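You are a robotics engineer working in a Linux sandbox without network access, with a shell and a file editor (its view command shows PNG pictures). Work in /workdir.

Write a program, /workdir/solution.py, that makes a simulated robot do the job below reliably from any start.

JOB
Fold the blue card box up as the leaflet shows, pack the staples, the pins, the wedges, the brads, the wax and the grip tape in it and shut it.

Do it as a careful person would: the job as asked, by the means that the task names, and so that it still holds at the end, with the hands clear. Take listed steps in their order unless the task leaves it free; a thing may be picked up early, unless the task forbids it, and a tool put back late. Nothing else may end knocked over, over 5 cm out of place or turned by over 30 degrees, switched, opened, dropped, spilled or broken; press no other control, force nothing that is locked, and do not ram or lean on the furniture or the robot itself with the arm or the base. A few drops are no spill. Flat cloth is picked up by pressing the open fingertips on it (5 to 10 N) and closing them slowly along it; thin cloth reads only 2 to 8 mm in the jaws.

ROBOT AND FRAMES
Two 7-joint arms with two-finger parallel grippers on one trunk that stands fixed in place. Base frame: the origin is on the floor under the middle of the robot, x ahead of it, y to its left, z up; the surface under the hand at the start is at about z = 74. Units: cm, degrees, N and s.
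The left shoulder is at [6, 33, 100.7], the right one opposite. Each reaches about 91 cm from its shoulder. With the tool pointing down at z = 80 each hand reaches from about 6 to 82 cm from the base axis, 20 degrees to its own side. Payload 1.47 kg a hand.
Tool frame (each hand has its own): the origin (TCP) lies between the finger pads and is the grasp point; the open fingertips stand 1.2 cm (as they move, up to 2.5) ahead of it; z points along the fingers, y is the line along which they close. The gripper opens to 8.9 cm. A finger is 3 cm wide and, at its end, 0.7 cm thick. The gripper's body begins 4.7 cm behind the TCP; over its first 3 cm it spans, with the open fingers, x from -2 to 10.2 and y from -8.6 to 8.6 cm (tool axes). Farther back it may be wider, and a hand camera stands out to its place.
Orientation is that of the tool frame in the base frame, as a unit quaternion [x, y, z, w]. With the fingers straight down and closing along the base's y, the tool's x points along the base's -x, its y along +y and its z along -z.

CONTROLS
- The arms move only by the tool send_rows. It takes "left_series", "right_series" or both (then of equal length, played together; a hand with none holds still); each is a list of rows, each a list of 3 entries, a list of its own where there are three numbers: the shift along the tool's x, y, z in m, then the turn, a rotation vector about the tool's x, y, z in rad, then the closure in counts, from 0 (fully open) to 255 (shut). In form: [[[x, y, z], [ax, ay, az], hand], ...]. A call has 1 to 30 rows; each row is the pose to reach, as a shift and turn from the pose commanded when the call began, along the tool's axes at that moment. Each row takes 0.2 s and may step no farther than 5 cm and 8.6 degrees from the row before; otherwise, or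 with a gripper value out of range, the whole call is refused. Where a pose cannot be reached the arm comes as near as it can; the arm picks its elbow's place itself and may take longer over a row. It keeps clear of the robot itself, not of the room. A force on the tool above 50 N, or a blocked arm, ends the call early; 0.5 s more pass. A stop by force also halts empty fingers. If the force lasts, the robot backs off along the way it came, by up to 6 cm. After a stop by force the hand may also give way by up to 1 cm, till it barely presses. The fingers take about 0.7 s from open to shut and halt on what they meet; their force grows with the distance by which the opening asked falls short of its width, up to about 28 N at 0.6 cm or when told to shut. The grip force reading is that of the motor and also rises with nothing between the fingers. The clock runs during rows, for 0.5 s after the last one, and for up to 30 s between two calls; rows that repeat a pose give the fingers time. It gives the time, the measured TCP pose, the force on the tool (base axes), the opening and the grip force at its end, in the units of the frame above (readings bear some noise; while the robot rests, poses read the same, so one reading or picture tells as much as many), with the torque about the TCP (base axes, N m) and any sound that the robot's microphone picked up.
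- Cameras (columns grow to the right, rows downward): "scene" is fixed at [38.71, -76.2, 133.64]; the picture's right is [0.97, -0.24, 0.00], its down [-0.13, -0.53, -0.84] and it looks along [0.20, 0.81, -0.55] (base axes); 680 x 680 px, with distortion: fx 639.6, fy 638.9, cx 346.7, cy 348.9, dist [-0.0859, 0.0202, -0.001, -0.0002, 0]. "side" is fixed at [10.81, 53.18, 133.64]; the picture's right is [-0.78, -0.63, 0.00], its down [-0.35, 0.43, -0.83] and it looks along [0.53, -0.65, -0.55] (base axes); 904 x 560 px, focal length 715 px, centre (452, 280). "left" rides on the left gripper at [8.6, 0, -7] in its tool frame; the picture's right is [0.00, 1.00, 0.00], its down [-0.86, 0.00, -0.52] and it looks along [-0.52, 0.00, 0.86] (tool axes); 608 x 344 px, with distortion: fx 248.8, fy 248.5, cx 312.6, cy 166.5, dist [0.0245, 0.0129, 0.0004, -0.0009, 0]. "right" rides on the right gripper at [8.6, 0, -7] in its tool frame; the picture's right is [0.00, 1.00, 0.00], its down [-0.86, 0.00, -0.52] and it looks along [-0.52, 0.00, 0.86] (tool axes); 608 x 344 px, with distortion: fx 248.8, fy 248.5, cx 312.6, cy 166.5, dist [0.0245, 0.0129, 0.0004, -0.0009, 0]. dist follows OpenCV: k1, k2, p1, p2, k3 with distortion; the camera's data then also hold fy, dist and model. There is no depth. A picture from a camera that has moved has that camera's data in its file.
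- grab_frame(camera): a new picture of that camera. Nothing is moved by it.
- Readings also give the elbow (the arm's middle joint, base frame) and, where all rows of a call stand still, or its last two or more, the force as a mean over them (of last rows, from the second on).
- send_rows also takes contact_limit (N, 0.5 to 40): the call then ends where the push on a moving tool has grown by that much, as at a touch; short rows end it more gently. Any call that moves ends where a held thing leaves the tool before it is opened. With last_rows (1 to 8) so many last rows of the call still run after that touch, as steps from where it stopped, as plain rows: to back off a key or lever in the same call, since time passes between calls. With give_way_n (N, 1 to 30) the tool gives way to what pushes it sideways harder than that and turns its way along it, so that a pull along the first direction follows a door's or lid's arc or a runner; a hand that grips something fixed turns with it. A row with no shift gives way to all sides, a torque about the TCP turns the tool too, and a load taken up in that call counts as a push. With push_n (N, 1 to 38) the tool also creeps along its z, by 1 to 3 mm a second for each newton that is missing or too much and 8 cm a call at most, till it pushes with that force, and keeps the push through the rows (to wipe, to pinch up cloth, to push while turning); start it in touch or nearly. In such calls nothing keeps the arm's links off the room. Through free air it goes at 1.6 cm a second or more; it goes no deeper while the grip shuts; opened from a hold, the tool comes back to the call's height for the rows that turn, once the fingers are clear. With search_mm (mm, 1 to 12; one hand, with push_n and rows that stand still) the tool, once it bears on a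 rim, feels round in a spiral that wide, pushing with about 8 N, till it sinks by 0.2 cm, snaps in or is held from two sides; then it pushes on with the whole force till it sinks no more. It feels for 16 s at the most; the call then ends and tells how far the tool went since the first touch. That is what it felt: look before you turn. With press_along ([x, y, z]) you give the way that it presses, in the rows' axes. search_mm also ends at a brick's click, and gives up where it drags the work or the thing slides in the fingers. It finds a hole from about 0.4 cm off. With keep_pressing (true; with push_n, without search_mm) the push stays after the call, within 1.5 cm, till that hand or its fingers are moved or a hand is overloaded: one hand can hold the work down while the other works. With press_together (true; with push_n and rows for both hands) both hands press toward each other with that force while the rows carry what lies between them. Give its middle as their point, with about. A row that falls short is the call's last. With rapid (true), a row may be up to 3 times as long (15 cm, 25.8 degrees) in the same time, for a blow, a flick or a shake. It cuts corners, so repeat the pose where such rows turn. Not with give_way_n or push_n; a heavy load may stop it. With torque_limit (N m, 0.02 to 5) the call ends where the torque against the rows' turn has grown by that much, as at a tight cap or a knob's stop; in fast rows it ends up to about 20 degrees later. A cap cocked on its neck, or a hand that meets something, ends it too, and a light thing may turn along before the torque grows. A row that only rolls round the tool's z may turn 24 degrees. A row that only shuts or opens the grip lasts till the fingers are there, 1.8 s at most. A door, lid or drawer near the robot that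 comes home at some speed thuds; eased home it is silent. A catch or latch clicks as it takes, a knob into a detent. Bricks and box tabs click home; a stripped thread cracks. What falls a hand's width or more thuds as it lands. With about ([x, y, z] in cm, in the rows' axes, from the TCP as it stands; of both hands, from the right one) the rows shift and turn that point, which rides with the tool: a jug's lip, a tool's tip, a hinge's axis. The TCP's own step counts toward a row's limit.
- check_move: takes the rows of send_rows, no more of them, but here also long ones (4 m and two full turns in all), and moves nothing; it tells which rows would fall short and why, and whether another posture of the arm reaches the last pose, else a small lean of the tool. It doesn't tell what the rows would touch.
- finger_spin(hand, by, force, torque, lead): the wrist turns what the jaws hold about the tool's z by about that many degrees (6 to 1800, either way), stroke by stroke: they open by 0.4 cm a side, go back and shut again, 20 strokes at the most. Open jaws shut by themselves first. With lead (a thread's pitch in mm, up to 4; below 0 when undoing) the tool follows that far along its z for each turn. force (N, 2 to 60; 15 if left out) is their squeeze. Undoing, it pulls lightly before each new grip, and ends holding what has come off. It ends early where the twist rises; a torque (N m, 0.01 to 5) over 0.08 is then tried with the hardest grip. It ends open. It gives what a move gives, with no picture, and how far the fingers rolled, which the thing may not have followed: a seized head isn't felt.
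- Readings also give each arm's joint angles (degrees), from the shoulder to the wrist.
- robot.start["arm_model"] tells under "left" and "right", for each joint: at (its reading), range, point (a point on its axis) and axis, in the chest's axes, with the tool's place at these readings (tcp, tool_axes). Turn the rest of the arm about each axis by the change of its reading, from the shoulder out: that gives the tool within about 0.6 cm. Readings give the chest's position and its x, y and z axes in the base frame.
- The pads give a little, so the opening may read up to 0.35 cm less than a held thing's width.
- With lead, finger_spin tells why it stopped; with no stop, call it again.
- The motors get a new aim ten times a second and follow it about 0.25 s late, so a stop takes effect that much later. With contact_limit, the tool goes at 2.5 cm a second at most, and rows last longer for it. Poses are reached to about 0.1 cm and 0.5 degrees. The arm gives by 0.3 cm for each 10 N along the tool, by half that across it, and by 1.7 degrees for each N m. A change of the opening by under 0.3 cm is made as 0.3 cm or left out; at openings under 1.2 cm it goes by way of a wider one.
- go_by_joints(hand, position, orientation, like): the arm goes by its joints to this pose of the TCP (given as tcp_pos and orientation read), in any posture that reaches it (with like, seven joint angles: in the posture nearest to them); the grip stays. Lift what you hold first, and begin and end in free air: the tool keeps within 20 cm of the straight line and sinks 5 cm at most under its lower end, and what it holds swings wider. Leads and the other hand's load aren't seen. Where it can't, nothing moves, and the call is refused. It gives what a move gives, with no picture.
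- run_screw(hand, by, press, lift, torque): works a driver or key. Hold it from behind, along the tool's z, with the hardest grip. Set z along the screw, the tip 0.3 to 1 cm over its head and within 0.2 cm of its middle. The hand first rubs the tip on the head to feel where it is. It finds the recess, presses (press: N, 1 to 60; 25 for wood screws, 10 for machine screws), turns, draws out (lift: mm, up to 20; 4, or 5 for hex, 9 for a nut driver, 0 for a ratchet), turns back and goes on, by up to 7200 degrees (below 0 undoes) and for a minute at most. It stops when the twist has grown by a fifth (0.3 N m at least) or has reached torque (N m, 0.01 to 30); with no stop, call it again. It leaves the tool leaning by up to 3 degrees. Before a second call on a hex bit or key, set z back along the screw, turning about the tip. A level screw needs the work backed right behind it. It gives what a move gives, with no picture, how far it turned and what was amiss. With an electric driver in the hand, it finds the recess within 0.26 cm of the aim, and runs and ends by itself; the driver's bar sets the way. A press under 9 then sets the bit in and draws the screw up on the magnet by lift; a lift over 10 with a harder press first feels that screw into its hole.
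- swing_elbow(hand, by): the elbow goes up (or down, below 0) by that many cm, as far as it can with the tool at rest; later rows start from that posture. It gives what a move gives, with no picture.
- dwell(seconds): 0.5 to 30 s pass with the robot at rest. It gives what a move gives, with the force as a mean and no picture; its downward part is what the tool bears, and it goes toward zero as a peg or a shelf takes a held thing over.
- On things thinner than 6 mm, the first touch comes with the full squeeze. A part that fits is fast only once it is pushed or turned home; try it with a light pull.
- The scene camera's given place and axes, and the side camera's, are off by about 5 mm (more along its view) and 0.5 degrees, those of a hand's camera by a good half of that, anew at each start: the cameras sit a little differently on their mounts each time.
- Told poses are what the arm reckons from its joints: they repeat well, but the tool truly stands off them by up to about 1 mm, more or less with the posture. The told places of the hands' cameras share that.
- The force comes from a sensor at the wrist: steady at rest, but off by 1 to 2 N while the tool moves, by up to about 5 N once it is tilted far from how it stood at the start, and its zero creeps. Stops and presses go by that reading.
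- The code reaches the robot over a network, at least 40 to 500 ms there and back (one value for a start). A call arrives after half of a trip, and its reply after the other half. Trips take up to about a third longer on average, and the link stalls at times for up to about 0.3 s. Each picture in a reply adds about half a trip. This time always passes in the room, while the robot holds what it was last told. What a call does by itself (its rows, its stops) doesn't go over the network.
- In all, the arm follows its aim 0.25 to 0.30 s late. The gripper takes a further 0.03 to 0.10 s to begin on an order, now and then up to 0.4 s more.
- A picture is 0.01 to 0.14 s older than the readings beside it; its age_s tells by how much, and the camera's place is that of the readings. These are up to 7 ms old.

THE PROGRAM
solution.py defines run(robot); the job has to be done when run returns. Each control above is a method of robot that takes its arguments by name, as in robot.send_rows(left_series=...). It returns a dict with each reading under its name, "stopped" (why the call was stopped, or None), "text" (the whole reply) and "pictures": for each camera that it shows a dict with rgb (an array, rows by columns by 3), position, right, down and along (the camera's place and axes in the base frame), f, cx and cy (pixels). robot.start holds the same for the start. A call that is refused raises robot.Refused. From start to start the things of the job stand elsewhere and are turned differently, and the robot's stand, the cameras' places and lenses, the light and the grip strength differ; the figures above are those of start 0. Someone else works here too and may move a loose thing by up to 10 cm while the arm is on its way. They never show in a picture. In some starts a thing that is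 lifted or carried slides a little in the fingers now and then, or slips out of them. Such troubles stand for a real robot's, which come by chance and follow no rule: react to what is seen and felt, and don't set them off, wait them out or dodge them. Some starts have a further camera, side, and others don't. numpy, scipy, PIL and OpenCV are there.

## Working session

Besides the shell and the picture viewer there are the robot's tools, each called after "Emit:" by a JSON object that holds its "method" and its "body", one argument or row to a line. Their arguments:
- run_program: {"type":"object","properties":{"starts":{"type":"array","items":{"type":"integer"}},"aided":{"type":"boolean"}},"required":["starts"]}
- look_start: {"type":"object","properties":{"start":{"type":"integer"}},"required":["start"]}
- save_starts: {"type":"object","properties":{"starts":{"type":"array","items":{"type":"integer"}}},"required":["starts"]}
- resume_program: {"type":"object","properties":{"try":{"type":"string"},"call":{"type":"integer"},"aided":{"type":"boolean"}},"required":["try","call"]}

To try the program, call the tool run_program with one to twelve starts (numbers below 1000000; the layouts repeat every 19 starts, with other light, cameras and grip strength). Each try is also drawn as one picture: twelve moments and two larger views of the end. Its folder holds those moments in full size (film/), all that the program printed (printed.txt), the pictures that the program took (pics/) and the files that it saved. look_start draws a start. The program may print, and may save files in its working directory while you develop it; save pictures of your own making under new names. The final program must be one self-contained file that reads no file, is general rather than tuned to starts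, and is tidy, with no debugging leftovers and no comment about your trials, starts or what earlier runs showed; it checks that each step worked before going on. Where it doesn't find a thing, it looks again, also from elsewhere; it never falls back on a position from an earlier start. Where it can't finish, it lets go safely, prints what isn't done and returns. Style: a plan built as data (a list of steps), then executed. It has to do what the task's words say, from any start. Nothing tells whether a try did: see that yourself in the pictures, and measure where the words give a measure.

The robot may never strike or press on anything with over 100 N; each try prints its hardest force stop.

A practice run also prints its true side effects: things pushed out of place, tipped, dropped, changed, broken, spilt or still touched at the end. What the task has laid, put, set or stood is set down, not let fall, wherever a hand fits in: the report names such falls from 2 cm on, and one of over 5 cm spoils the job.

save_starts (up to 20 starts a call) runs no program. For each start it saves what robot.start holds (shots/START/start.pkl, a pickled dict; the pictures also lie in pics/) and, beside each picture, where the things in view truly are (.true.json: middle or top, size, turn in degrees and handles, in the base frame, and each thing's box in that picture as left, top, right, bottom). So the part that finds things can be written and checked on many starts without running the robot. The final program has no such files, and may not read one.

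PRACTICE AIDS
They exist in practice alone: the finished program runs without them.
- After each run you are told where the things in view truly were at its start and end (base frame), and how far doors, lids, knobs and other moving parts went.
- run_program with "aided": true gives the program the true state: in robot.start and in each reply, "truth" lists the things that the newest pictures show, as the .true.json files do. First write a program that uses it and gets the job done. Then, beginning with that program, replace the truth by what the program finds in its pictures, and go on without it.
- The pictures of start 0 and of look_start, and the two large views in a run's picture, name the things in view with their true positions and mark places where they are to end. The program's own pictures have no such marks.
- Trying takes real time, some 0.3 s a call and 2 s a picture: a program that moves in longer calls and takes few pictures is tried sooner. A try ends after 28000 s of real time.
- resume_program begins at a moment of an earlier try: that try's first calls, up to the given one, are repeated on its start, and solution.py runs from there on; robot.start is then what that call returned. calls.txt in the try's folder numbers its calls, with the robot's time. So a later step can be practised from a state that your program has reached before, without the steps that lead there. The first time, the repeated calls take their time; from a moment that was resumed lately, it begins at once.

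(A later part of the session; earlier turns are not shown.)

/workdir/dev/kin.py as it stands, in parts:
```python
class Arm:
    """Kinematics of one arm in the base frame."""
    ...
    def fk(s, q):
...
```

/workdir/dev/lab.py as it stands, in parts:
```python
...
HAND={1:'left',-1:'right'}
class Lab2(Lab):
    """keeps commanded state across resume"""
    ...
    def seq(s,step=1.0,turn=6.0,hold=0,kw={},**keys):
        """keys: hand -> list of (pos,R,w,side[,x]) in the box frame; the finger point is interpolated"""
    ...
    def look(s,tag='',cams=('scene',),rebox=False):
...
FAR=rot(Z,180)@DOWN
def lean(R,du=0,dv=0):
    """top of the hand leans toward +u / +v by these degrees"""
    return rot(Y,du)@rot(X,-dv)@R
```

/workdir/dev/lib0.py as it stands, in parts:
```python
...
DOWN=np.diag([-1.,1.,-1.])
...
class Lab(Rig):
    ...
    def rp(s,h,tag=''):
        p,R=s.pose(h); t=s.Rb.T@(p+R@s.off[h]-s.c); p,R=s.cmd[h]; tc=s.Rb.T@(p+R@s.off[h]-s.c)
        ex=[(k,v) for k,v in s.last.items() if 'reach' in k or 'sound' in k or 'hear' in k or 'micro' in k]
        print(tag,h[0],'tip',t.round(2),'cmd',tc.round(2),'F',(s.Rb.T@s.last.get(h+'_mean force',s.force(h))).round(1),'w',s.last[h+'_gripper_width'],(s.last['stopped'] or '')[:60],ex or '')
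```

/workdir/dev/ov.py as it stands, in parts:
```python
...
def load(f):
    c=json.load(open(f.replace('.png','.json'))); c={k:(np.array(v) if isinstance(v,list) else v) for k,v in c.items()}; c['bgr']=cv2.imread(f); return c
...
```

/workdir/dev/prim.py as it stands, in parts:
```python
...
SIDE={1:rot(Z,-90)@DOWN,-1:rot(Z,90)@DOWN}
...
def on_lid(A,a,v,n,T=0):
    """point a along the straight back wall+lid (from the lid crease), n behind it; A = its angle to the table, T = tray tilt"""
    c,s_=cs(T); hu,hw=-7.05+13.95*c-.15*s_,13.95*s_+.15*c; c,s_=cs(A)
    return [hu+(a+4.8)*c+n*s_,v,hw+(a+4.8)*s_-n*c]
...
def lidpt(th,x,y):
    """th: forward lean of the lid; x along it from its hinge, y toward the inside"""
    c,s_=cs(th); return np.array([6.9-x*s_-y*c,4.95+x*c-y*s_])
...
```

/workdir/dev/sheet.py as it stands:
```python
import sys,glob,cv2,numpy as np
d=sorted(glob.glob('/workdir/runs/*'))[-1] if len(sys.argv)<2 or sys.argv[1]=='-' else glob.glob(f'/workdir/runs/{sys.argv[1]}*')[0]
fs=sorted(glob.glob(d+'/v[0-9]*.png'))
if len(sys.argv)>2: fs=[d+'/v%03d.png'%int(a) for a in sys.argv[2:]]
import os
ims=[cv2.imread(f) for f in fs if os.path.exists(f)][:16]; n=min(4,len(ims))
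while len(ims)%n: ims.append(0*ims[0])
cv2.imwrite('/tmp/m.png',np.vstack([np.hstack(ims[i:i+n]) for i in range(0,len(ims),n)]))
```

Emit:
{"method": "resume_program", "body": {
  "try": "030_start17",
  "call": 277,
  "aided": true
}}

```text
start 17: the program ran to its end; ended at 594 s after 44 calls; force stops 0; side effects: spares box flap is still touched; picture: runs/031_start17/film.png
truly, at the start (base frame, cm): blue card box middle [43.6, 0.2, 74.1], turned -88.0 degrees; staples middle [39.2, 21.8, 74.9], turned -104.0 degrees; blue card box inside top [43.8, 0.2, 74.3], turned -88.0 degrees; pins middle [71.4, -16.6, 74.9], turned -67.0 degrees; wedges middle [31.6, 24.2, 74.9], turned -45.0 degrees; brads middle [56.2, -18.8, 74.9], turned 31.0 degrees; wax middle [47.7, -22.3, 74.9], turned -1.0 degrees; grip tape middle [46.8, 25.9, 74.9], turned -151.0 degrees; blue card box left back ear middle [52.5, 11.5, 74.1], turned to 0.0 degrees (shut 90.0, open 0.0); blue card box left lid wing middle [61.7, 10.8, 74.1], turned to 0.0 degrees (shut 90.0, open 0.0); blue card box right side middle [44.0, -10.9, 74.1], turned to 0.0 degrees (shut 90.0, open 0.0); blue card box left side middle [43.3, 11.3, 74.1], turned to 0.0 degrees (shut 90.0, open 0.0); blue card box right front ear middle [34.5, -11.2, 74.1], turned to -0.0 degrees (shut 90.0, open 0.0); blue card box right back ear middle [53.2, -10.6, 74.1], turned to 0.0 degrees (shut 90.0, open 0.0); blue card box lid middle [61.7, 0.8, 74.1], turned to -0.0 degrees (shut 90.0, open 0.0); blue card box back wall middle [52.9, 0.5, 74.1], turned to -0.0 degrees (shut 90.0, open 0.0)
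truly, at the end (base frame, cm): blue card box middle [45.6, 0.5, 74.1], turned -88.0 degrees; staples middle [48.1, 5.8, 75.2], turned -178.0 degrees; blue card box inside top [45.8, 0.5, 74.3], turned -88.0 degrees; pins middle [48.6, -4.6, 75.2], turned 3.0 degrees; wedges middle [43.0, 5.9, 75.2], turned 2.0 degrees; brads middle [43.4, -5.0, 75.2], turned 2.0 degrees; wax middle [48.3, 0.6, 75.2], turned -2.0 degrees; grip tape middle [43.2, 0.4, 75.2], turned -151.0 degrees; blue card box lid flap middle [64.0, 1.1, 89.0], turned to 54.3 degrees (shut 90.0, open 0.0); blue card box lid middle [60.1, 1.0, 82.4], turned to 1.1 degrees (shut 90.0, open 0.0); blue card box left lid wing middle [58.7, 9.1, 83.8], turned to 90.9 degrees (shut 90.0, open 0.0); blue card box right lid wing middle [59.3, -7.2, 83.8], turned to 91.3 degrees (shut 90.0, open 0.0); blue card box back wall middle [54.2, 0.8, 75.9], turned to 46.7 degrees (shut 90.0, open 0.0); card box leaflet middle [83.0, 3.0, 88.7], turned -90.0 degrees; blue card box left back ear middle [51.9, 6.7, 76.6], turned to 90.4 degrees (shut 90.0, open 0.0); blue card box right back ear middle [52.5, -5.3, 76.6], turned to 88.3 degrees (shut 90.0, open 0.0)
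truly, parts that move: blue card box left back ear turns from 90 (shut) to 0 (open) degrees: 0 at the start, 0 to 90.4 on the way, 90.4 at the end; blue card box left lid wing turns from 90 (shut) to 0 (open) degrees: 0 at the start, 0 to 90.9 on the way, 90.9 at the end; blue card box right side turns from 90 (shut) to 0 (open) degrees: 0 at the start, 0 to 89.6 on the way, 89.6 at the end; blue card box left side turns from 90 (shut) to 0 (open) degrees: 0 at the start, 0 to 89.2 on the way, 89.2 at the end; blue card box right front ear turns from 90 (shut) to 0 (open) degrees: -0 at the start, -0 to 89.6 on the way, 89.6 at the end; blue card box right back ear turns from 90 (shut) to 0 (open) degrees: 0 at the start, 0 to 88.4 on the way, 88.3 at the end; blue card box lid turns from 90 (shut) to 0 (open) degrees: -0 at the start, -0 to 1.1 on the way, 1.1 at the end; blue card box back wall turns from 90 (shut) to 0 (open) degrees: -0 at the start, -0 to 47 on the way, 46.7 at the end
d (1 is at the shoulder); short by 0.4 cm and 0.0 degrees)')]
 l tip [-12.46  17.46  14.1 ] cmd [-5.5  0.   5.6] F [-0.1  0.3  0. ] w 0.0  [('right hand out of reach, approached as far as the arm can', 'row 2 (row 2: joint 4 at its end (1 is at the shoulder); short by 0.4 cm and 0.0 degrees)')]
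[13] down78 t=568 bw=44 llw=91 l=1 lf=55 rlw=91 (array([0., 0.]), 0, 0)
 r tip [19.74  0.21  7.4 ] cmd [19.73  0.21  7.4 ] F [ 0.4 -0.5  0.7] w 0.0  
[14] over t=573 bw=44 llw=91 l=1 lf=54 rlw=91 (array([0., 0.]), 0, 0)
   !! 575.6 [('right hand out of reach, approached as far as the arm can', 'row 2 (row 2: joint 4 at its end (1 is at the shoulder); short by 0.6 cm and 0.0 degrees)')] None
 r tip [19.31  0.36  7.34] cmd [19.31  0.36  7.34] F [ 0.8 -0.1  1. ] w 0.0  [('right hand out of reach, approached as far as the arm can', 'row 2 (row 2: joint 4 at its end (1 is at the shoulder); short by 0.6 cm and 0.0 degrees)')]
 l tip [-13.97  21.14  16.01] cmd [-3.   0.   6.2] F [-0.3  0.4 -0.1] w 0.0  [('right hand out of reach, approached as far as the arm can', 'row 2 (row 2: joint 4 at its end (1 is at the shoulder); short by 0.6 cm and 0.0 degrees)')]
[15] press t=576 bw=45 llw=91 l=1 lf=55 rlw=91 (array([0., 0.]), 0, 0)
   !! 578.1 [('right hand out of reach, approached as far as the arm can', 'row 2 (row 2: joint 4 at its end (1 is at the shoulder); short by 0.5 cm and 0.0 degrees)')] None
 r tip [18.95  0.43  7.29] cmd [18.95  0.43  7.29] F [ 0.1 -0.3  0.8] w 0.0  [('right hand out of reach, approached as far as the arm can', 'row 2 (row 2: joint 4 at its end (1 is at the shoulder); short by 0.5 cm and 0.0 degrees)')]
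 l tip [-13.92  20.91  15.57] cmd [-3.  0.  5.] F [-0.3  0.4 -0.1] w 0.0  [('right hand out of reach, approached as far as the arm can', 'row 2 (row 2: joint 4 at its end (1 is at the shoulder); short by 0.5 cm and 0.0 degrees)')]
[16] press t=578 bw=46 llw=91 l=1 lf=54 rlw=91 (array([0., 0.]), 0, 0)
   !! 579.4 [('right hand out of reach, approached as far as the arm can', 'row 1 (row 1: joint 4 at its end (1 is at the shoulder); short by 0.8 cm and 0.0 degrees)')] None
[17] h off t=579 bw=47 llw=91 l=1 lf=54 rlw=91 (array([0., 0.]), 0, 0)
[18] o off t=581 bw=47 llw=91 l=1 lf=54 rlw=91 (array([0., 0.]), 0, 0)
   !! 582.3 [('right hand out of reach, approached as far as the arm can', 'row 1 (row 1: joint 4 at its end (1 is at the shoulder); short by 2.8 cm and 0.0 degrees)')] None
[20] later t=582 bw=47 llw=91 l=1 lf=54 rlw=91 (array([0., 0.]), 0, 0)
```

```bash
cd /workdir; head -20 runs/031_start17/printed.txt | cut -c1-330; python3 - <<'E'
import pickle,numpy as np
S=pickle.load(open('shots/17/start.pkl','rb'))
np.set_printoptions(suppress=True,precision=2,linewidth=200)
for h in('left','right'):
    m=S['arm_model'][h]
    for k,v in m.items(): print(h,k,np.array(v).round(2).tolist())
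print(S['chest position'])
E
cd dev; python3 sheet.py - 2 3 4 5
```

```text
resumed 538.6 538.6
[1]  t=539 llw=91 rlw=91 (array([0., 0.]), 0, 0)
   !! 541.6 [('right hand out of reach, approached as far as the arm can', 'row 9 (row 9: the arm is stretched; short by 3.7 cm and 0.0 degrees)')] None
 l tip [-11.69  15.44  13.51] cmd [-7.1 -0.   4. ] F [-0.1  0.2  0. ] w 0.0  
[2] behind t=545 bw=42 llw=91 lf=54 rlw=91 (array([0., 0.]), 0, 0)
   !! 547.1 [('right hand out of reach, approached as far as the arm can', 'row 4 (row 4: joint 4 at its end (1 is at the shoulder); short by 0.7 cm and 0.0 degrees)')] None
 r tip [19.57  0.02 10.78] cmd [19.57  0.02 10.78] F [ 0.5 -0.4  0.1] w 0.0  [('right hand out of reach, approached as far as the arm can', 'row 4 (row 4: joint 4 at its end (1 is at the shoulder); short by 0.7 cm and 0.0 degrees)')]
 l tip [-11.67  15.44  13.53] cmd [-7.1 -0.   4. ] F [ 0.   0.1 -0.2] w 0.0  [('right hand out of reach, approached as far as the arm can', 'row 4 (row 4: joint 4 at its end (1 is at the shoulder); short by 0.7 cm and 0.0 degrees)')]
[3] up t=547 bw=44 llw=91 lf=54 rlw=91 (array([0., 0.]), 0, 0)
   !! 548.3 [('right hand out of reach, approached as far as the arm can', 'row 1 (row 1: joint 4 at its end (1 is at the shoulder); short by 0.8 cm and 0.0 degrees)')] None
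 r tip [19.46  0.03 10.87] cmd [19.46  0.03 10.87] F [ 0.1 -0.1  0.4] w 0.0  [('right hand out of reach, approached as far as the arm can', 'row 1 (row 1: joint 4 at its end (1 is at the shoulder); short by 0.8 cm and 0.0 degrees)')]
 l tip [-11.67  15.44  13.53] cmd [-7.1 -0.   4. ] F [0.  0.4 0.2] w 0.0  [('right hand out of reach, approached as far as the arm can', 'row 1 (row 1: joint 4 at its end (1 is at the shoulder); short by 0.8 cm and 0.0 degrees)')]
[4] 35 t=548 bw=45 llw=91 lf=54 rlw=91 (array([0., 0.]), 0, 0)
 r tip [19.62  0.11 10.41] cmd [3.15 0.   8.26] F [ 0.1 -0.2  1. ] w 0.0  
 l tip [-11.67  15.44  13.53] cmd [-7.1 -0.   4. ] F [-0.3  0.2  0. ] w 0.0  
[5] 48 t=550 bw=44 llw=91 lf=54 rlw=91 (array([0., 0.]), 0, 0)
 r tip [21.05  0.1   8.08] cmd [ 4.61 -0.    5.98] F [ 0.2 -0.2  0.6] w 0.0  
 l tip [-11.67  15.44  13.53] cmd [-7.1 -0.   4. ] F [-0.4  0.  -0.1] w 0.0  
[6] 60 t=553 bw=42 llw=91 lf=54 rlw=91 (array([0., 0.]), 0, 0)
 r tip [21.04  0.12  8.06] cmd [ 4.61 -0.    5.98] F [ 0.1 -0.5  0.5] w 0.0  
left at [126.15, -38.44, -93.53, 99.36, -39.01, 80.45, -140.65]
left range [[-175.0, 175.0], [-116.0, 118.0], [-175.0, 175.0], [-3.0, 181.0], [-175.0, 175.0], [-95.0, 178.0], [-175.0, 175.0]]
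left point [[6.0, 33.0, 0.0], [6.0, 33.0, 0.0], [16.75, 47.71, 22.95], [21.13, 44.82, 22.75], [51.14, 26.59, 23.03], [51.14, 26.59, 23.03], [57.03, 21.78, 13.34]]
left axis [[0.0, 0.0, -1.0], [0.81, -0.59, 0.0], [-0.37, -0.5, -0.78], [0.41, 0.67, -0.62], [-0.76, 0.62, 0.17], [0.63, 0.77, 0.0], [-0.0, 0.0, 1.0]]Traceback (most recent call last):
  File "<stdin>", line 6, in <module>
numpy._core._exceptions._UFuncOutputCastingError: Cannot cast ufunc 'multiply' output from dtype('float64') to dtype('bool') with casting rule 'same_kind'
```

View /tmp/m.png

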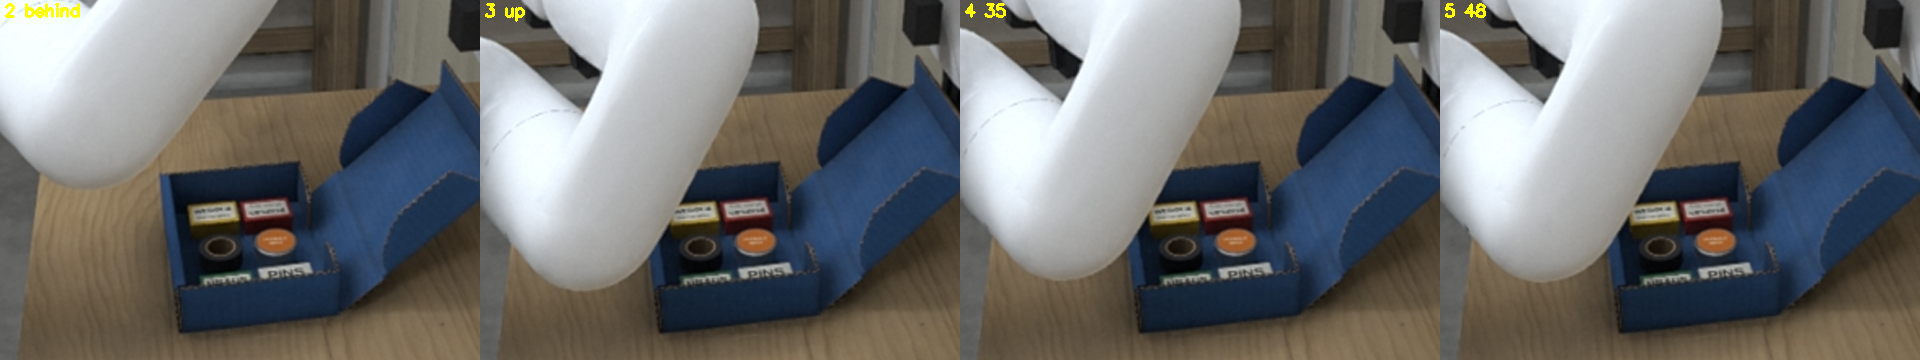

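```bash
cd /workdir/dev; cat > reach.py <<'E'
exec(open('/workdir/dev/lib0.py').read()); exec(open('/workdir/dev/kin.py').read())
import json,glob
def layout(k):
    S=pickle.load(open(f'/workdir/shots/{k}/start.pkl','rb')); T={}
    for f in glob.glob(f'/workdir/shots/{k}/**/*.true.json',recursive=True):
        J=json.load(open(f)); J=J if isinstance(J,list) else J['things']
        for t in J: T[t['name']]=t
    return S,T
if __name__=='__main__':
    S,T=layout(17)
    for h in('left','right'):
        A=Arm(S,h); p,R,pts,axs=A.fk(A.at); print((pts-p)@R); print(axs@R)
    for k in range(19):
        S,T=layout(k); print(k,S['chest position'],T['blue card box']['centre'],T['blue card box']['yaw']+90,[(n,t['centre'],t.get('yaw'),t.get('size')) for n,t in T.items() if 'leaflet' in n])
    print(set(T))
E
python3 reach.py
```

```text
[[ 51.02  11.3   -1.68]
 [ 51.02  11.3   -1.68]
 [ 40.23  25.99 -24.63]
 [ 35.86  23.1  -24.42]
 [  5.87   4.82 -24.68]
 [  5.87   4.82 -24.68]
 [ -0.     0.01 -14.98]]
[[ 0.    0.    1.  ]
 [-0.81 -0.59  0.  ]
 [ 0.37 -0.5   0.78]
 [-0.41  0.67  0.62]
 [ 0.76  0.63 -0.17]
 [-0.63  0.77 -0.  ]
 [-0.    0.   -1.  ]]
[[ 37.79 -18.02   3.42]
 [ 37.79 -18.02   3.42]
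 [ 38.94 -27.74 -24.19]
 [ 34.58 -25.04 -25.32]
 [  5.94  -4.74 -24.68]
 [  5.94  -4.74 -24.68]
 [ -0.01  -0.   -14.98]]
[[ 0.   -0.   -1.  ]
 [ 0.99  0.12  0.  ]
 [ 0.04 -0.33 -0.94]
 [ 0.56  0.79 -0.26]
 [-0.76  0.61  0.23]
 [ 0.62  0.78  0.  ]
 [ 0.    0.    1.  ]]
0 [0.0, -0.01, 100.71] [51.8, -9.8, 74.1] 8.0 []
1 [0.01, 0.01, 100.71] [48.7, 5.0, 74.1] 1.0 []
2 [-0.01, -0.0, 100.7] [50.2, -0.8, 74.1] -3.0 []
3 [0.03, -0.0, 100.71] [45.9, -11.1, 74.1] -33.0 []
4 [0.02, 0.0, 100.7] [41.7, 2.9, 74.1] 16.0 []
5 [-0.01, -0.0, 100.69] [47.3, -11.2, 74.1] 12.0 []
6 [-0.01, -0.01, 100.7] [42.4, -0.8, 74.1] 20.0 []
7 [0.0, -0.01, 100.69] [40.9, -9.5, 74.1] -4.0 []
8 [-0.01, 0.01, 100.69] [40.8, 3.9, 74.1] -14.0 []
9 [-0.01, -0.01, 100.7] [41.1, 3.9, 74.1] 11.0 []
10 [-0.01, -0.0, 100.7] [48.3, 9.0, 74.1] 22.0 []
11 [-0.0, 0.0, 100.71] [42.3, 1.9, 74.1] 32.0 []
12 [-0.0, -0.0, 100.69] [48.8, -10.3, 74.1] -1.0 []
13 [-0.01, 0.0, 100.71] [53.6, -9.6, 74.1] 2.0 []
14 [0.0, 0.0, 100.71] [50.2, -0.8, 74.1] 26.0 []
15 [0.0, -0.0, 100.7] [40.5, -7.7, 74.1] 23.0 []
16 [0.0, 0.02, 100.69] [47.9, -5.6, 74.1] -14.0 []
17 [-0.02, -0.01, 100.71] [43.6, 0.2, 74.1] 2.0 []
18 [0.01, 0.01, 100.69] [35.9, 5.8, 74.1] 9.0 []
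{'blue card box left back ear', 'blue card box right front ear', 'wax', 'pins', 'blue card box', 'blue card box front wall', 'blue card box right side', 'blue card box left lid wing', 'wedges', 'staples', 'blue card box left side', 'grip tape', 'blue card box right back ear', 'brads', 'blue card box inside', 'blue card box back wall'}
```

```bash
cd /workdir/dev; cat > e14.py <<'E'
def shut2(g,s,A0=42):
    h,o=HAND[s],HAND[-s]; D=lean(DOWN,du=-30); W=5; R1=lambda f,l:lean(FAR,du=-f,dv=l*s)
    def corner(A,back=0,v=4,up=-1.2):
        p=on_lid(A,12.75,v*s,0); k=(90-A)/(90-A0); return ([p[0]+.15+back+.3*k,v*s,p[2]+up],R1(10*k,35),0,0,-1.5)
    g.seq(step=4,turn=8,**{o:[([-14,-10*s,14],SIDE[s],W,0),([-12,0,10],D,W,0,-1.5),([-9,0,4],D,W,0,-1.5)],h:[corner(A0,2,15),corner(A0,2)]})
    g.seq(step=0.5,**{o:[([-7.1,0,4],D,W,0,-1.5)]}); g.rp(o); g.look('behind')
    g.seq(hold=1,**{h:[corner(A) for A in np.linspace(A0,90,11)]}); g.rp(h); g.rp(o); g.look('up')
    def on(th,a,N=None):
        N=20/a if N is None else N; k=max(0,1-th/35)
        p=lidpt(th,a,-.15+N/20); return ([p[0],4*s*k,p[1]],R1(0,35*k),0,0,-1.5)
    g.seq(hold=1,**{h:[on(t,11.4-t/35) for t in np.linspace(0,35,8)]}); g.rp(h); g.rp(o); g.look('35')
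    g.seq(hold=1,step=0.7,**{h:[on(42,8),on(48,5)]}); g.rp(h); g.rp(o); g.look('48')
    g.seq(hold=1,step=0.4,**{h:[on(55,3),on(60,2.5)]}); g.rp(h); g.rp(o); g.look('60')
    E=lean(DOWN,du=-8)
    g.seq(hold=1,**{o:[([-10,0,4],D,W,0,-1.5),([-10,0,7.5],E,W,0,-1.5)]}); g.rp(h); g.look('fence')
    for u,w in((-7.5,7.3),(-6.5,6.5),(-5.5,5.6)):
        g.seq(hold=1,step=0.3,**{o:[([u,0,w],E,W,0,-1.5)]}); g.rp(h); g.rp(o); g.look('push')
    for th,a,N in((68,3,14),(74,3.5,16),(78,4,16)):
        g.seq(hold=1,step=0.3,**{h:[on(th,a,N)]}); g.rp(h); g.rp(o); g.look('down%d'%th)
    g.seq(hold=1,step=0.7,**{o:[([-8,0,6],E,W,0,-1.5),([-8,0,10],E,0,0,-1.5),([-3,0,10],E,0,0,-1.5)]}); g.rp(h); g.look('over')
    g.seq(hold=1,step=0.4,**{o:[([-3,0,6.2],E,0,0,-1.5)],h:[on(86,4,8)]}); g.rp(h); g.rp(o); g.look('press')
    g.seq(hold=1,step=0.3,**{o:[([-3,0,5.3],E,0,0,-1.5)],h:[on(90,4,5)]}); g.rp(h); g.rp(o); g.look('press')
    g.seq(step=1,**{h:[([4,0,8],FAR,0,0,-1.5)]}); g.look('h off')
    g.seq(step=1,**{o:[([-3,0,9],E,0,0,-1.5)]}); g.look('o off')
    g.seq(step=3,**{o:[([-10,-15*s,16],E,0,0,-1.5)],h:[([4,20*s,16],FAR,0,0,-1.5)]})
    g.robot.dwell(seconds=10); g.look('later',('scene','side'))
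def run(robot):
    g=Lab2(robot,'030_start17'); g.look('',rebox=True)
    shut2(g,-1)
E
bash mk e14.py
```

```text
(no output)
```

Emit:
{"method": "resume_program", "body": {
  "try": "030_start17",
  "call": 277,
  "aided": true
}}

```text
start 17: the program ran to its end; ended at 601 s after 40 calls; force stops 0; side effects: none; picture: runs/032_start17/film.png
truly, at the start (base frame, cm): blue card box middle [43.6, 0.2, 74.1], turned -88.0 degrees; staples middle [39.2, 21.8, 74.9], turned -104.0 degrees; blue card box inside top [43.8, 0.2, 74.3], turned -88.0 degrees; pins middle [71.4, -16.6, 74.9], turned -67.0 degrees; wedges middle [31.6, 24.2, 74.9], turned -45.0 degrees; brads middle [56.2, -18.8, 74.9], turned 31.0 degrees; wax middle [47.7, -22.3, 74.9], turned -1.0 degrees; grip tape middle [46.8, 25.9, 74.9], turned -151.0 degrees; blue card box left back ear middle [52.5, 11.5, 74.1], turned to 0.0 degrees (shut 90.0, open 0.0); blue card box left lid wing middle [61.7, 10.8, 74.1], turned to 0.0 degrees (shut 90.0, open 0.0); blue card box right side middle [44.0, -10.9, 74.1], turned to 0.0 degrees (shut 90.0, open 0.0); blue card box left side middle [43.3, 11.3, 74.1], turned to 0.0 degrees (shut 90.0, open 0.0); blue card box right front ear middle [34.5, -11.2, 74.1], turned to -0.0 degrees (shut 90.0, open 0.0); blue card box right back ear middle [53.2, -10.6, 74.1], turned to 0.0 degrees (shut 90.0, open 0.0); blue card box lid middle [61.7, 0.8, 74.1], turned to -0.0 degrees (shut 90.0, open 0.0); blue card box back wall middle [52.9, 0.5, 74.1], turned to -0.0 degrees (shut 90.0, open 0.0)
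truly, at the end (base frame, cm): blue card box middle [44.3, 0.5, 74.1], turned -88.0 degrees; staples middle [46.9, 5.9, 75.2], turned -178.0 degrees; blue card box inside top [44.5, 0.5, 74.3], turned -88.0 degrees; pins middle [47.4, -4.6, 75.2], turned 3.0 degrees; wedges middle [41.8, 5.9, 75.2], turned 1.0 degrees; brads middle [42.2, -5.0, 75.2], turned 2.0 degrees; wax middle [47.3, 0.6, 75.2], turned -2.0 degrees; grip tape middle [42.0, 0.5, 75.2], turned -151.0 degrees; blue card box left front ear middle [37.5, 6.0, 76.6], turned to 89.6 degrees (shut 90.0, open 0.0); blue card box left lid wing middle [44.4, 8.7, 77.5], turned to 90.9 degrees (shut 90.0, open 0.0); blue card box left side middle [44.0, 9.2, 76.6], turned to 89.1 degrees (shut 90.0, open 0.0); blue card box right lid wing middle [45.0, -7.6, 77.5], turned to 91.3 degrees (shut 90.0, open 0.0); blue card box wall top middle [37.7, 0.3, 79.0], turned to 87.0 degrees (shut 90.0, open 0.0); blue card box right side middle [44.6, -8.2, 76.6], turned to 89.5 degrees (shut 90.0, open 0.0); blue card box right back ear middle [51.1, -5.2, 76.6], turned to 89.4 degrees (shut 90.0, open 0.0); blue card box lid flap middle [38.6, 0.3, 77.6], turned to 89.0 degrees (shut 90.0, open 0.0)
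truly, parts that move: blue card box left back ear turns from 90 (shut) to 0 (open) degrees: 0 at the start, 0 to 90.7 on the way, 89.4 at the end; blue card box left lid wing turns from 90 (shut) to 0 (open) degrees: 0 at the start, 0 to 90.9 on the way, 90.9 at the end; blue card box right side turns from 90 (shut) to 0 (open) degrees: 0 at the start, 0 to 89.6 on the way, 89.5 at the end; blue card box left side turns from 90 (shut) to 0 (open) degrees: 0 at the start, 0 to 89.2 on the way, 89.1 at the end; blue card box right front ear turns from 90 (shut) to 0 (open) degrees: -0 at the start, -0 to 89.6 on the way, 89.6 at the end; blue card box right back ear turns from 90 (shut) to 0 (open) degrees: 0 at the start, 0 to 90.4 on the way, 89.4 at the end; blue card box lid turns from 90 (shut) to 0 (open) degrees: -0 at the start, -0 to 90.1 on the way, 90.1 at the end; blue card box back wall turns from 90 (shut) to 0 (open) degrees: -0 at the start, -0 to 90.6 on the way, 87.1 at the end
  5.6] F [-2.9  0.3 -2. ] w 5.0  
[12] down74 t=576 bw=91 l=63 lf=109 wt=87 (array([-0.5,  0. ]), 0, 0)
 r tip [3.5  0.03 6.06] cmd [ 2.85 -0.    5.15] F [ 7.  -0.4 11.7] w 0.0  
 l tip [-5.52 -0.03  5.45] cmd [-5.5  0.   5.6] F [-3.2  0.2 -0.8] w 5.0  
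[13] down78 t=578 bw=91 l=66 lf=119 wt=87 (array([-1.,  0.]), 0, 0)
   !! 581.5 [('left hand out of reach, approached as far as the arm can', 'row 14 (row 14: the arm would meet the other arm; short by 0.8 cm and 0.0 degrees)')] None
 r tip [2.96 0.02 5.35] cmd [ 2.85 -0.    5.15] F [ 1.8 -0.2  4.9] w 0.0  [('left hand out of reach, approached as far as the arm can', 'row 14 (row 14: the arm would meet the other arm; short by 0.8 cm and 0.0 degrees)')]
[14] over t=582 bw=90 l=83 lf=95 wt=87 (array([-1.3,  0. ]), 0, 0)
   !! 582.6 [('left hand out of reach, approached as far as the arm can', 'row 1 (row 1: the arm would meet the other arm; short by 0.4 cm and 0.0 degrees)')] None
 r tip [2.94 0.01 5.14] cmd [2.89 0.   4.98] F [ 1.2 -0.2  4.6] w 0.0  [('left hand out of reach, approached as far as the arm can', 'row 1 (row 1: the arm would meet the other arm; short by 0.4 cm and 0.0 degrees)')]
 l tip [-6.21  0.08  9.94] cmd [-6.21  0.08  9.94] F [-0.3  0.2 -0.2] w 0.0  [('left hand out of reach, approached as far as the arm can', 'row 1 (row 1: the arm would meet the other arm; short by 0.4 cm and 0.0 degrees)')]
[15] press t=583 bw=90 l=88 lf=92 wt=87 (array([-1.3,  0. ]), 0, 0)
   !! 584.0 [('left hand out of reach, approached as far as the arm can', 'row 2 (row 2: the arm would meet the other arm; short by 0.6 cm and 0.0 degrees)')] None
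 r tip [2.97 0.03 5.08] cmd [ 2.9  -0.    4.85] F [ 0.5 -0.6  6.7] w 0.0  [('left hand out of reach, approached as far as the arm can', 'row 2 (row 2: the arm would meet the other arm; short by 0.6 cm and 0.0 degrees)')]
 l tip [-6.21  0.08  9.94] cmd [-6.21  0.08  9.94] F [-0.1  0.2 -0.2] w 0.0  [('left hand out of reach, approached as far as the arm can', 'row 2 (row 2: the arm would meet the other arm; short by 0.6 cm and 0.0 degrees)')]
[16] press t=584 bw=90 l=90 lf=90 wt=87 (array([-1.3,  0. ]), 0, 0)
[17] h off t=586 bw=87 l=90 lf=89 wt=87 (array([-1.3,  0. ]), 0, 0)
   !! 587.4 [('left hand out of reach, approached as far as the arm can', 'row 3 (row 3: the arm would meet the other arm; short by 0.9 cm and 0.0 degrees)')] None
[18] o off t=587 bw=87 l=90 lf=89 wt=87 (array([-1.3,  0. ]), 0, 0)
[20] later t=590 llw=91 lf=89 rlw=91 wt=87 (array([-1.3,  0. ]), 0, 0)
```

```bash
cd /workdir/dev; cat $(ls -d ../runs/* | tail -1)/printed.txt | cut -c1-250; python3 sheet.py - 2 3 4 5 6 7 8 9 10 11 13 14 15 16 18 20
```

```text
resumed 538.6 538.6
[1]  t=539 llw=91 rlw=91 (array([0., 0.]), 0, 0)
 l tip [-7.1   0.03  3.89] cmd [-7.1 -0.   4. ] F [-0.9  0.   0.2] w 5.0  
[2] behind t=546 lf=54 rlw=91 (array([0., 0.]), 0, 0)
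 r tip [ 7.05 -3.98 16.53] cmd [ 7.05 -4.   16.5 ] F [ 1.2 -0.7  1. ] w 0.0  
 l tip [-7.05  0.06  3.88] cmd [-7.1 -0.   4. ] F [-0.6  0.4 -0.1] w 5.0  
[3] up t=552 l=6 lf=54 rlw=91 (array([0., 0.]), 0, 0)
 r tip [ 0.96 -0.   13.53] cmd [ 0.98  0.   13.5 ] F [ 1.1 -0.7  1.2] w 0.0  
 l tip [-7.05  0.07  3.88] cmd [-7.1 -0.   4. ] F [-0.4  0.2 -0.3] w 5.0  
[4] 35 t=556 l=35 lf=54 rlw=91 (array([0. , 0.1]), 0, 0)
 r tip [ 3.13 -0.01  8.34] cmd [3.15 0.   8.26] F [ 1.4 -0.2  3.2] w 0.0  
 l tip [-7.04  0.07  3.88] cmd [-7.1 -0.   4. ] F [-0.3  0.3 -0.1] w 5.0  
[5] 48 t=559 bw=90 l=49 lf=53 wt=87 (array([0.1, 0.1]), 0, 0)
 r tip [4.57 0.03 6.22] cmd [ 4.61 -0.    5.98] F [-0.2 -0.2  5.8] w 0.0  
 l tip [-7.05  0.06  3.88] cmd [-7.1 -0.   4. ] F [-0.2  0.3  0. ] w 5.0  
[6] 60 t=562 bw=90 l=64 lf=53 wt=87 (array([0. , 0.1]), 0, 0)
 r tip [4.58 0.03 6.17] cmd [ 4.61 -0.    5.98] F [0.3 0.1 4.6] w 0.0  
[7] fence t=565 bw=90 l=65 lf=53 wt=87 (array([0. , 0.1]), 0, 0)
 r tip [4.69 0.05 6.25] cmd [ 4.61 -0.    5.98] F [ 1.8 -0.3  5.5] w 0.0  
 l tip [-7.48  0.01  7.17] cmd [-7.5 -0.   7.3] F [-1.8  0.8 -0.1] w 5.0  
[8] push t=568 bw=90 l=63 lf=66 wt=87 (array([0. , 0.1]), 0, 0)
 r tip [4.72 0.04 6.27] cmd [ 4.61 -0.    5.98] F [1.8 0.  5.8] w 0.0  
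 l tip [-6.44  0.02  6.37] cmd [-6.5  0.   6.5] F [-2.   0.3 -0.1] w 5.0  
[9] push t=570 bw=90 l=62 lf=85 wt=87 (array([0. , 0.1]), 0, 0)
 r tip [4.7  0.04 6.21] cmd [ 4.61 -0.    5.98] F [2.1 0.2 4.9] w 0.0  
 l tip [-5.47  0.    5.47] cmd [-5.5  0.   5.6] F [-2.3  1.2  0.1] w 5.0  
[10] push t=572 bw=90 l=64 lf=101 wt=87 (array([0. , 0.1]), 0, 0)
 r tip [4.4  0.   6.19] cmd [ 3.91 -0.    5.56] F [6.3 0.1 8.4] w 0.0  
 l tip [-5.52 -0.04  5.45] cmd [-5.5  0.   5.6] F [-2.5  0.2 -1. ] w 5.0  
[11] down68 t=574 bw=91 l=63 lf=105 wt=87 (array([-0.2,  0. ]), 0, 0)
 r tip [4.11 0.01 6.19] cmd [ 3.36 -0.    5.29] F [ 7.3 -1.1 12. ] w 0.0  
 l tip [-5.52 -0.02  5.4 ] cmd [-5.5  0.   5.6] F [-2.9  0.3 -2. ] w 5.0  
[12] down74 t=576 bw=91 l=63 lf=109 wt=87 (array([-0.5,  0. ]), 0, 0)
 r tip [3.5  0.03 6.06] cmd [ 2.85 -0.    5.15] F [ 7.  -0.4 11.7] w 0.0  
 l tip [-5.52 -0.03  5.45] cmd [-5.5  0.   5.6] F [-3.2  0.2 -0.8] w 5.0  
[13] down78 t=578 bw=91 l=66 lf=119 wt=87 (array([-1.,  0.]), 0, 0)
   !! 581.5 [('left hand out of reach, approached as far as the arm can', 'row 14 (row 14: the arm would meet the other arm; short by 0.8 cm and 0.0 degrees)')] None
 r tip [2.96 0.02 5.35] cmd [ 2.85 -0.    5.15] F [ 1.8 -0.2  4.9] w 0.0  [('left hand out of reach, approached as far as the arm can', 'row 14 (row 14: the arm would meet the other arm; short by 0.8 cm and 0.0 degrees)')]
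[14] over t=582 bw=90 l=83 lf=95 wt=87 (array([-1.3,  0. ]), 0, 0)
   !! 582.6 [('left hand out of reach, approached as far as the arm can', 'row 1 (row 1: the arm would meet the other arm; short by 0.4 cm and 0.0 degrees)')] None
 r tip [2.94 0.01 5.14] cmd [2.89 0.   4.98] F [ 1.2 -0.2  4.6] w 0.0  [('left hand out of reach, approached as far as the arm can', 'row 1 (row 1: the arm would meet the other arm; short by 0.4 cm and 0.0 degrees)')]
 l tip [-6.21  0.08  9.94] cmd [-6.21  0.08  9.94] F [-0.3  0.2 -0.2] w 0.0  [('left hand out of reach, approached as far as the arm can', 'row 1 (row 1: the arm would meet the other arm; short by 0.4 cm and 0.0 degrees)')]
[15] press t=583 bw=90 l=88 lf=92 wt=87 (array([-1.3,  0. ]), 0, 0)
   !! 584.0 [('left hand out of reach, approached as far as the arm can', 'row 2 (row 2: the arm would meet the other arm; short by 0.6 cm and 0.0 degrees)')] None
 r tip [2.97 0.03 5.08] cmd [ 2.9  -0.    4.85] F [ 0.5 -0.6  6.7] w 0.0  [('left hand out of reach, approached as far as the arm can', 'row 2 (row 2: the arm would meet the other arm; short by 0.6 cm and 0.0 degrees)')]
 l tip [-6.21  0.08  9.94] cmd [-6.21  0.08  9.94] F [-0.1  0.2 -0.2] w 0.0  [('left hand out of reach, approached as far as the arm can', 'row 2 (row 2: the arm would meet the other arm; short by 0.6 cm and 0.0 degrees)')]
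[16] press t=584 bw=90 l=90 lf=90 wt=87 (array([-1.3,  0. ]), 0, 0)
[17] h off t=586 bw=87 l=90 lf=89 wt=87 (array([-1.3,  0. ]), 0, 0)
   !! 587.4 [('left hand out of reach, approached as far as the arm can', 'row 3 (row 3: the arm would meet the other arm; short by 0.9 cm and 0.0 degrees)')] None
[18] o off t=587 bw=87 l=90 lf=89 wt=87 (array([-1.3,  0. ]), 0, 0)
[20] later t=590 llw=91 lf=89 rlw=91 wt=87 (array([-1.3,  0. ]), 0, 0)
```

View /tmp/m.png

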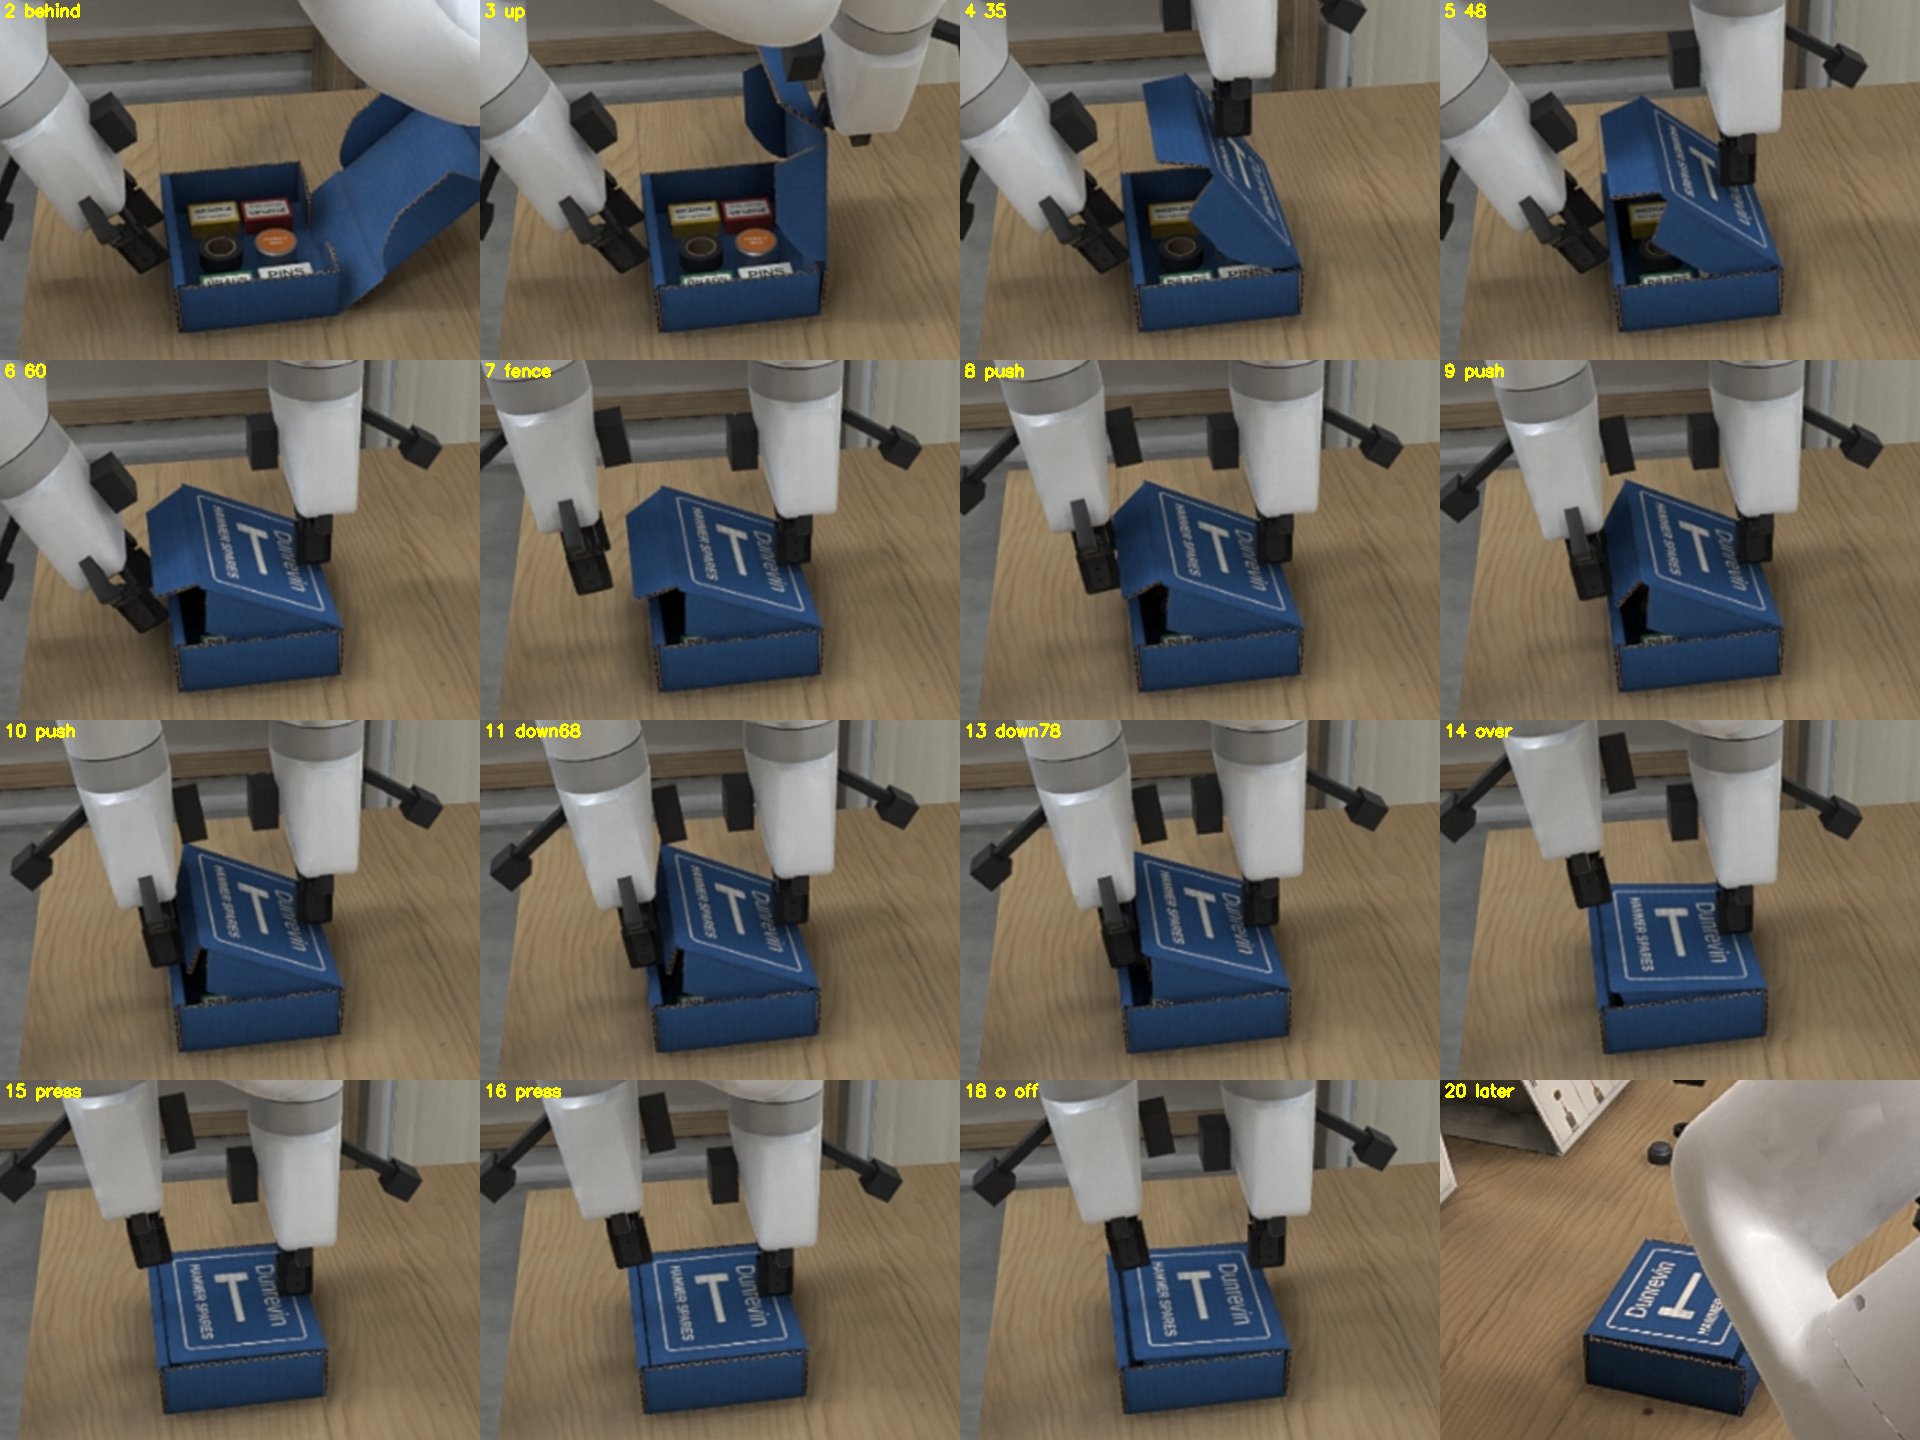

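```bash
cd /workdir
ls shots/0/pics shots/0; python3 - <<'E'
import cv2,numpy as np,glob
ims=[cv2.resize(cv2.imread(glob.glob(f'/workdir/shots/{k}/pics/*scene.png')[0]),(384,384),interpolation=cv2.INTER_AREA) for k in range(19)]+[np.zeros((384,384,3),np.uint8)]
cv2.imwrite('/tmp/a.png',np.vstack([np.hstack(ims[i:i+5]) for i in range(0,20,5)]))
fs=sorted(glob.glob('/workdir/runs/030_start17/pics/2[0-9][0-9]_[lr]*.png'))[:9]
ims=[cv2.imread(f) for f in fs]
cv2.imwrite('/tmp/b.png',np.vstack([np.hstack(ims[i:i+3]) for i in range(0,9,3)]))
E
```

```text
shots/0:
pics
start.pkl

shots/0/pics:
000_left.json
000_left.png
000_left.true.json
000_right.json
000_right.png
000_right.true.json
000_scene.json
000_scene.png
000_scene.true.json
000_side.json
000_side.png
000_side.true.json
```

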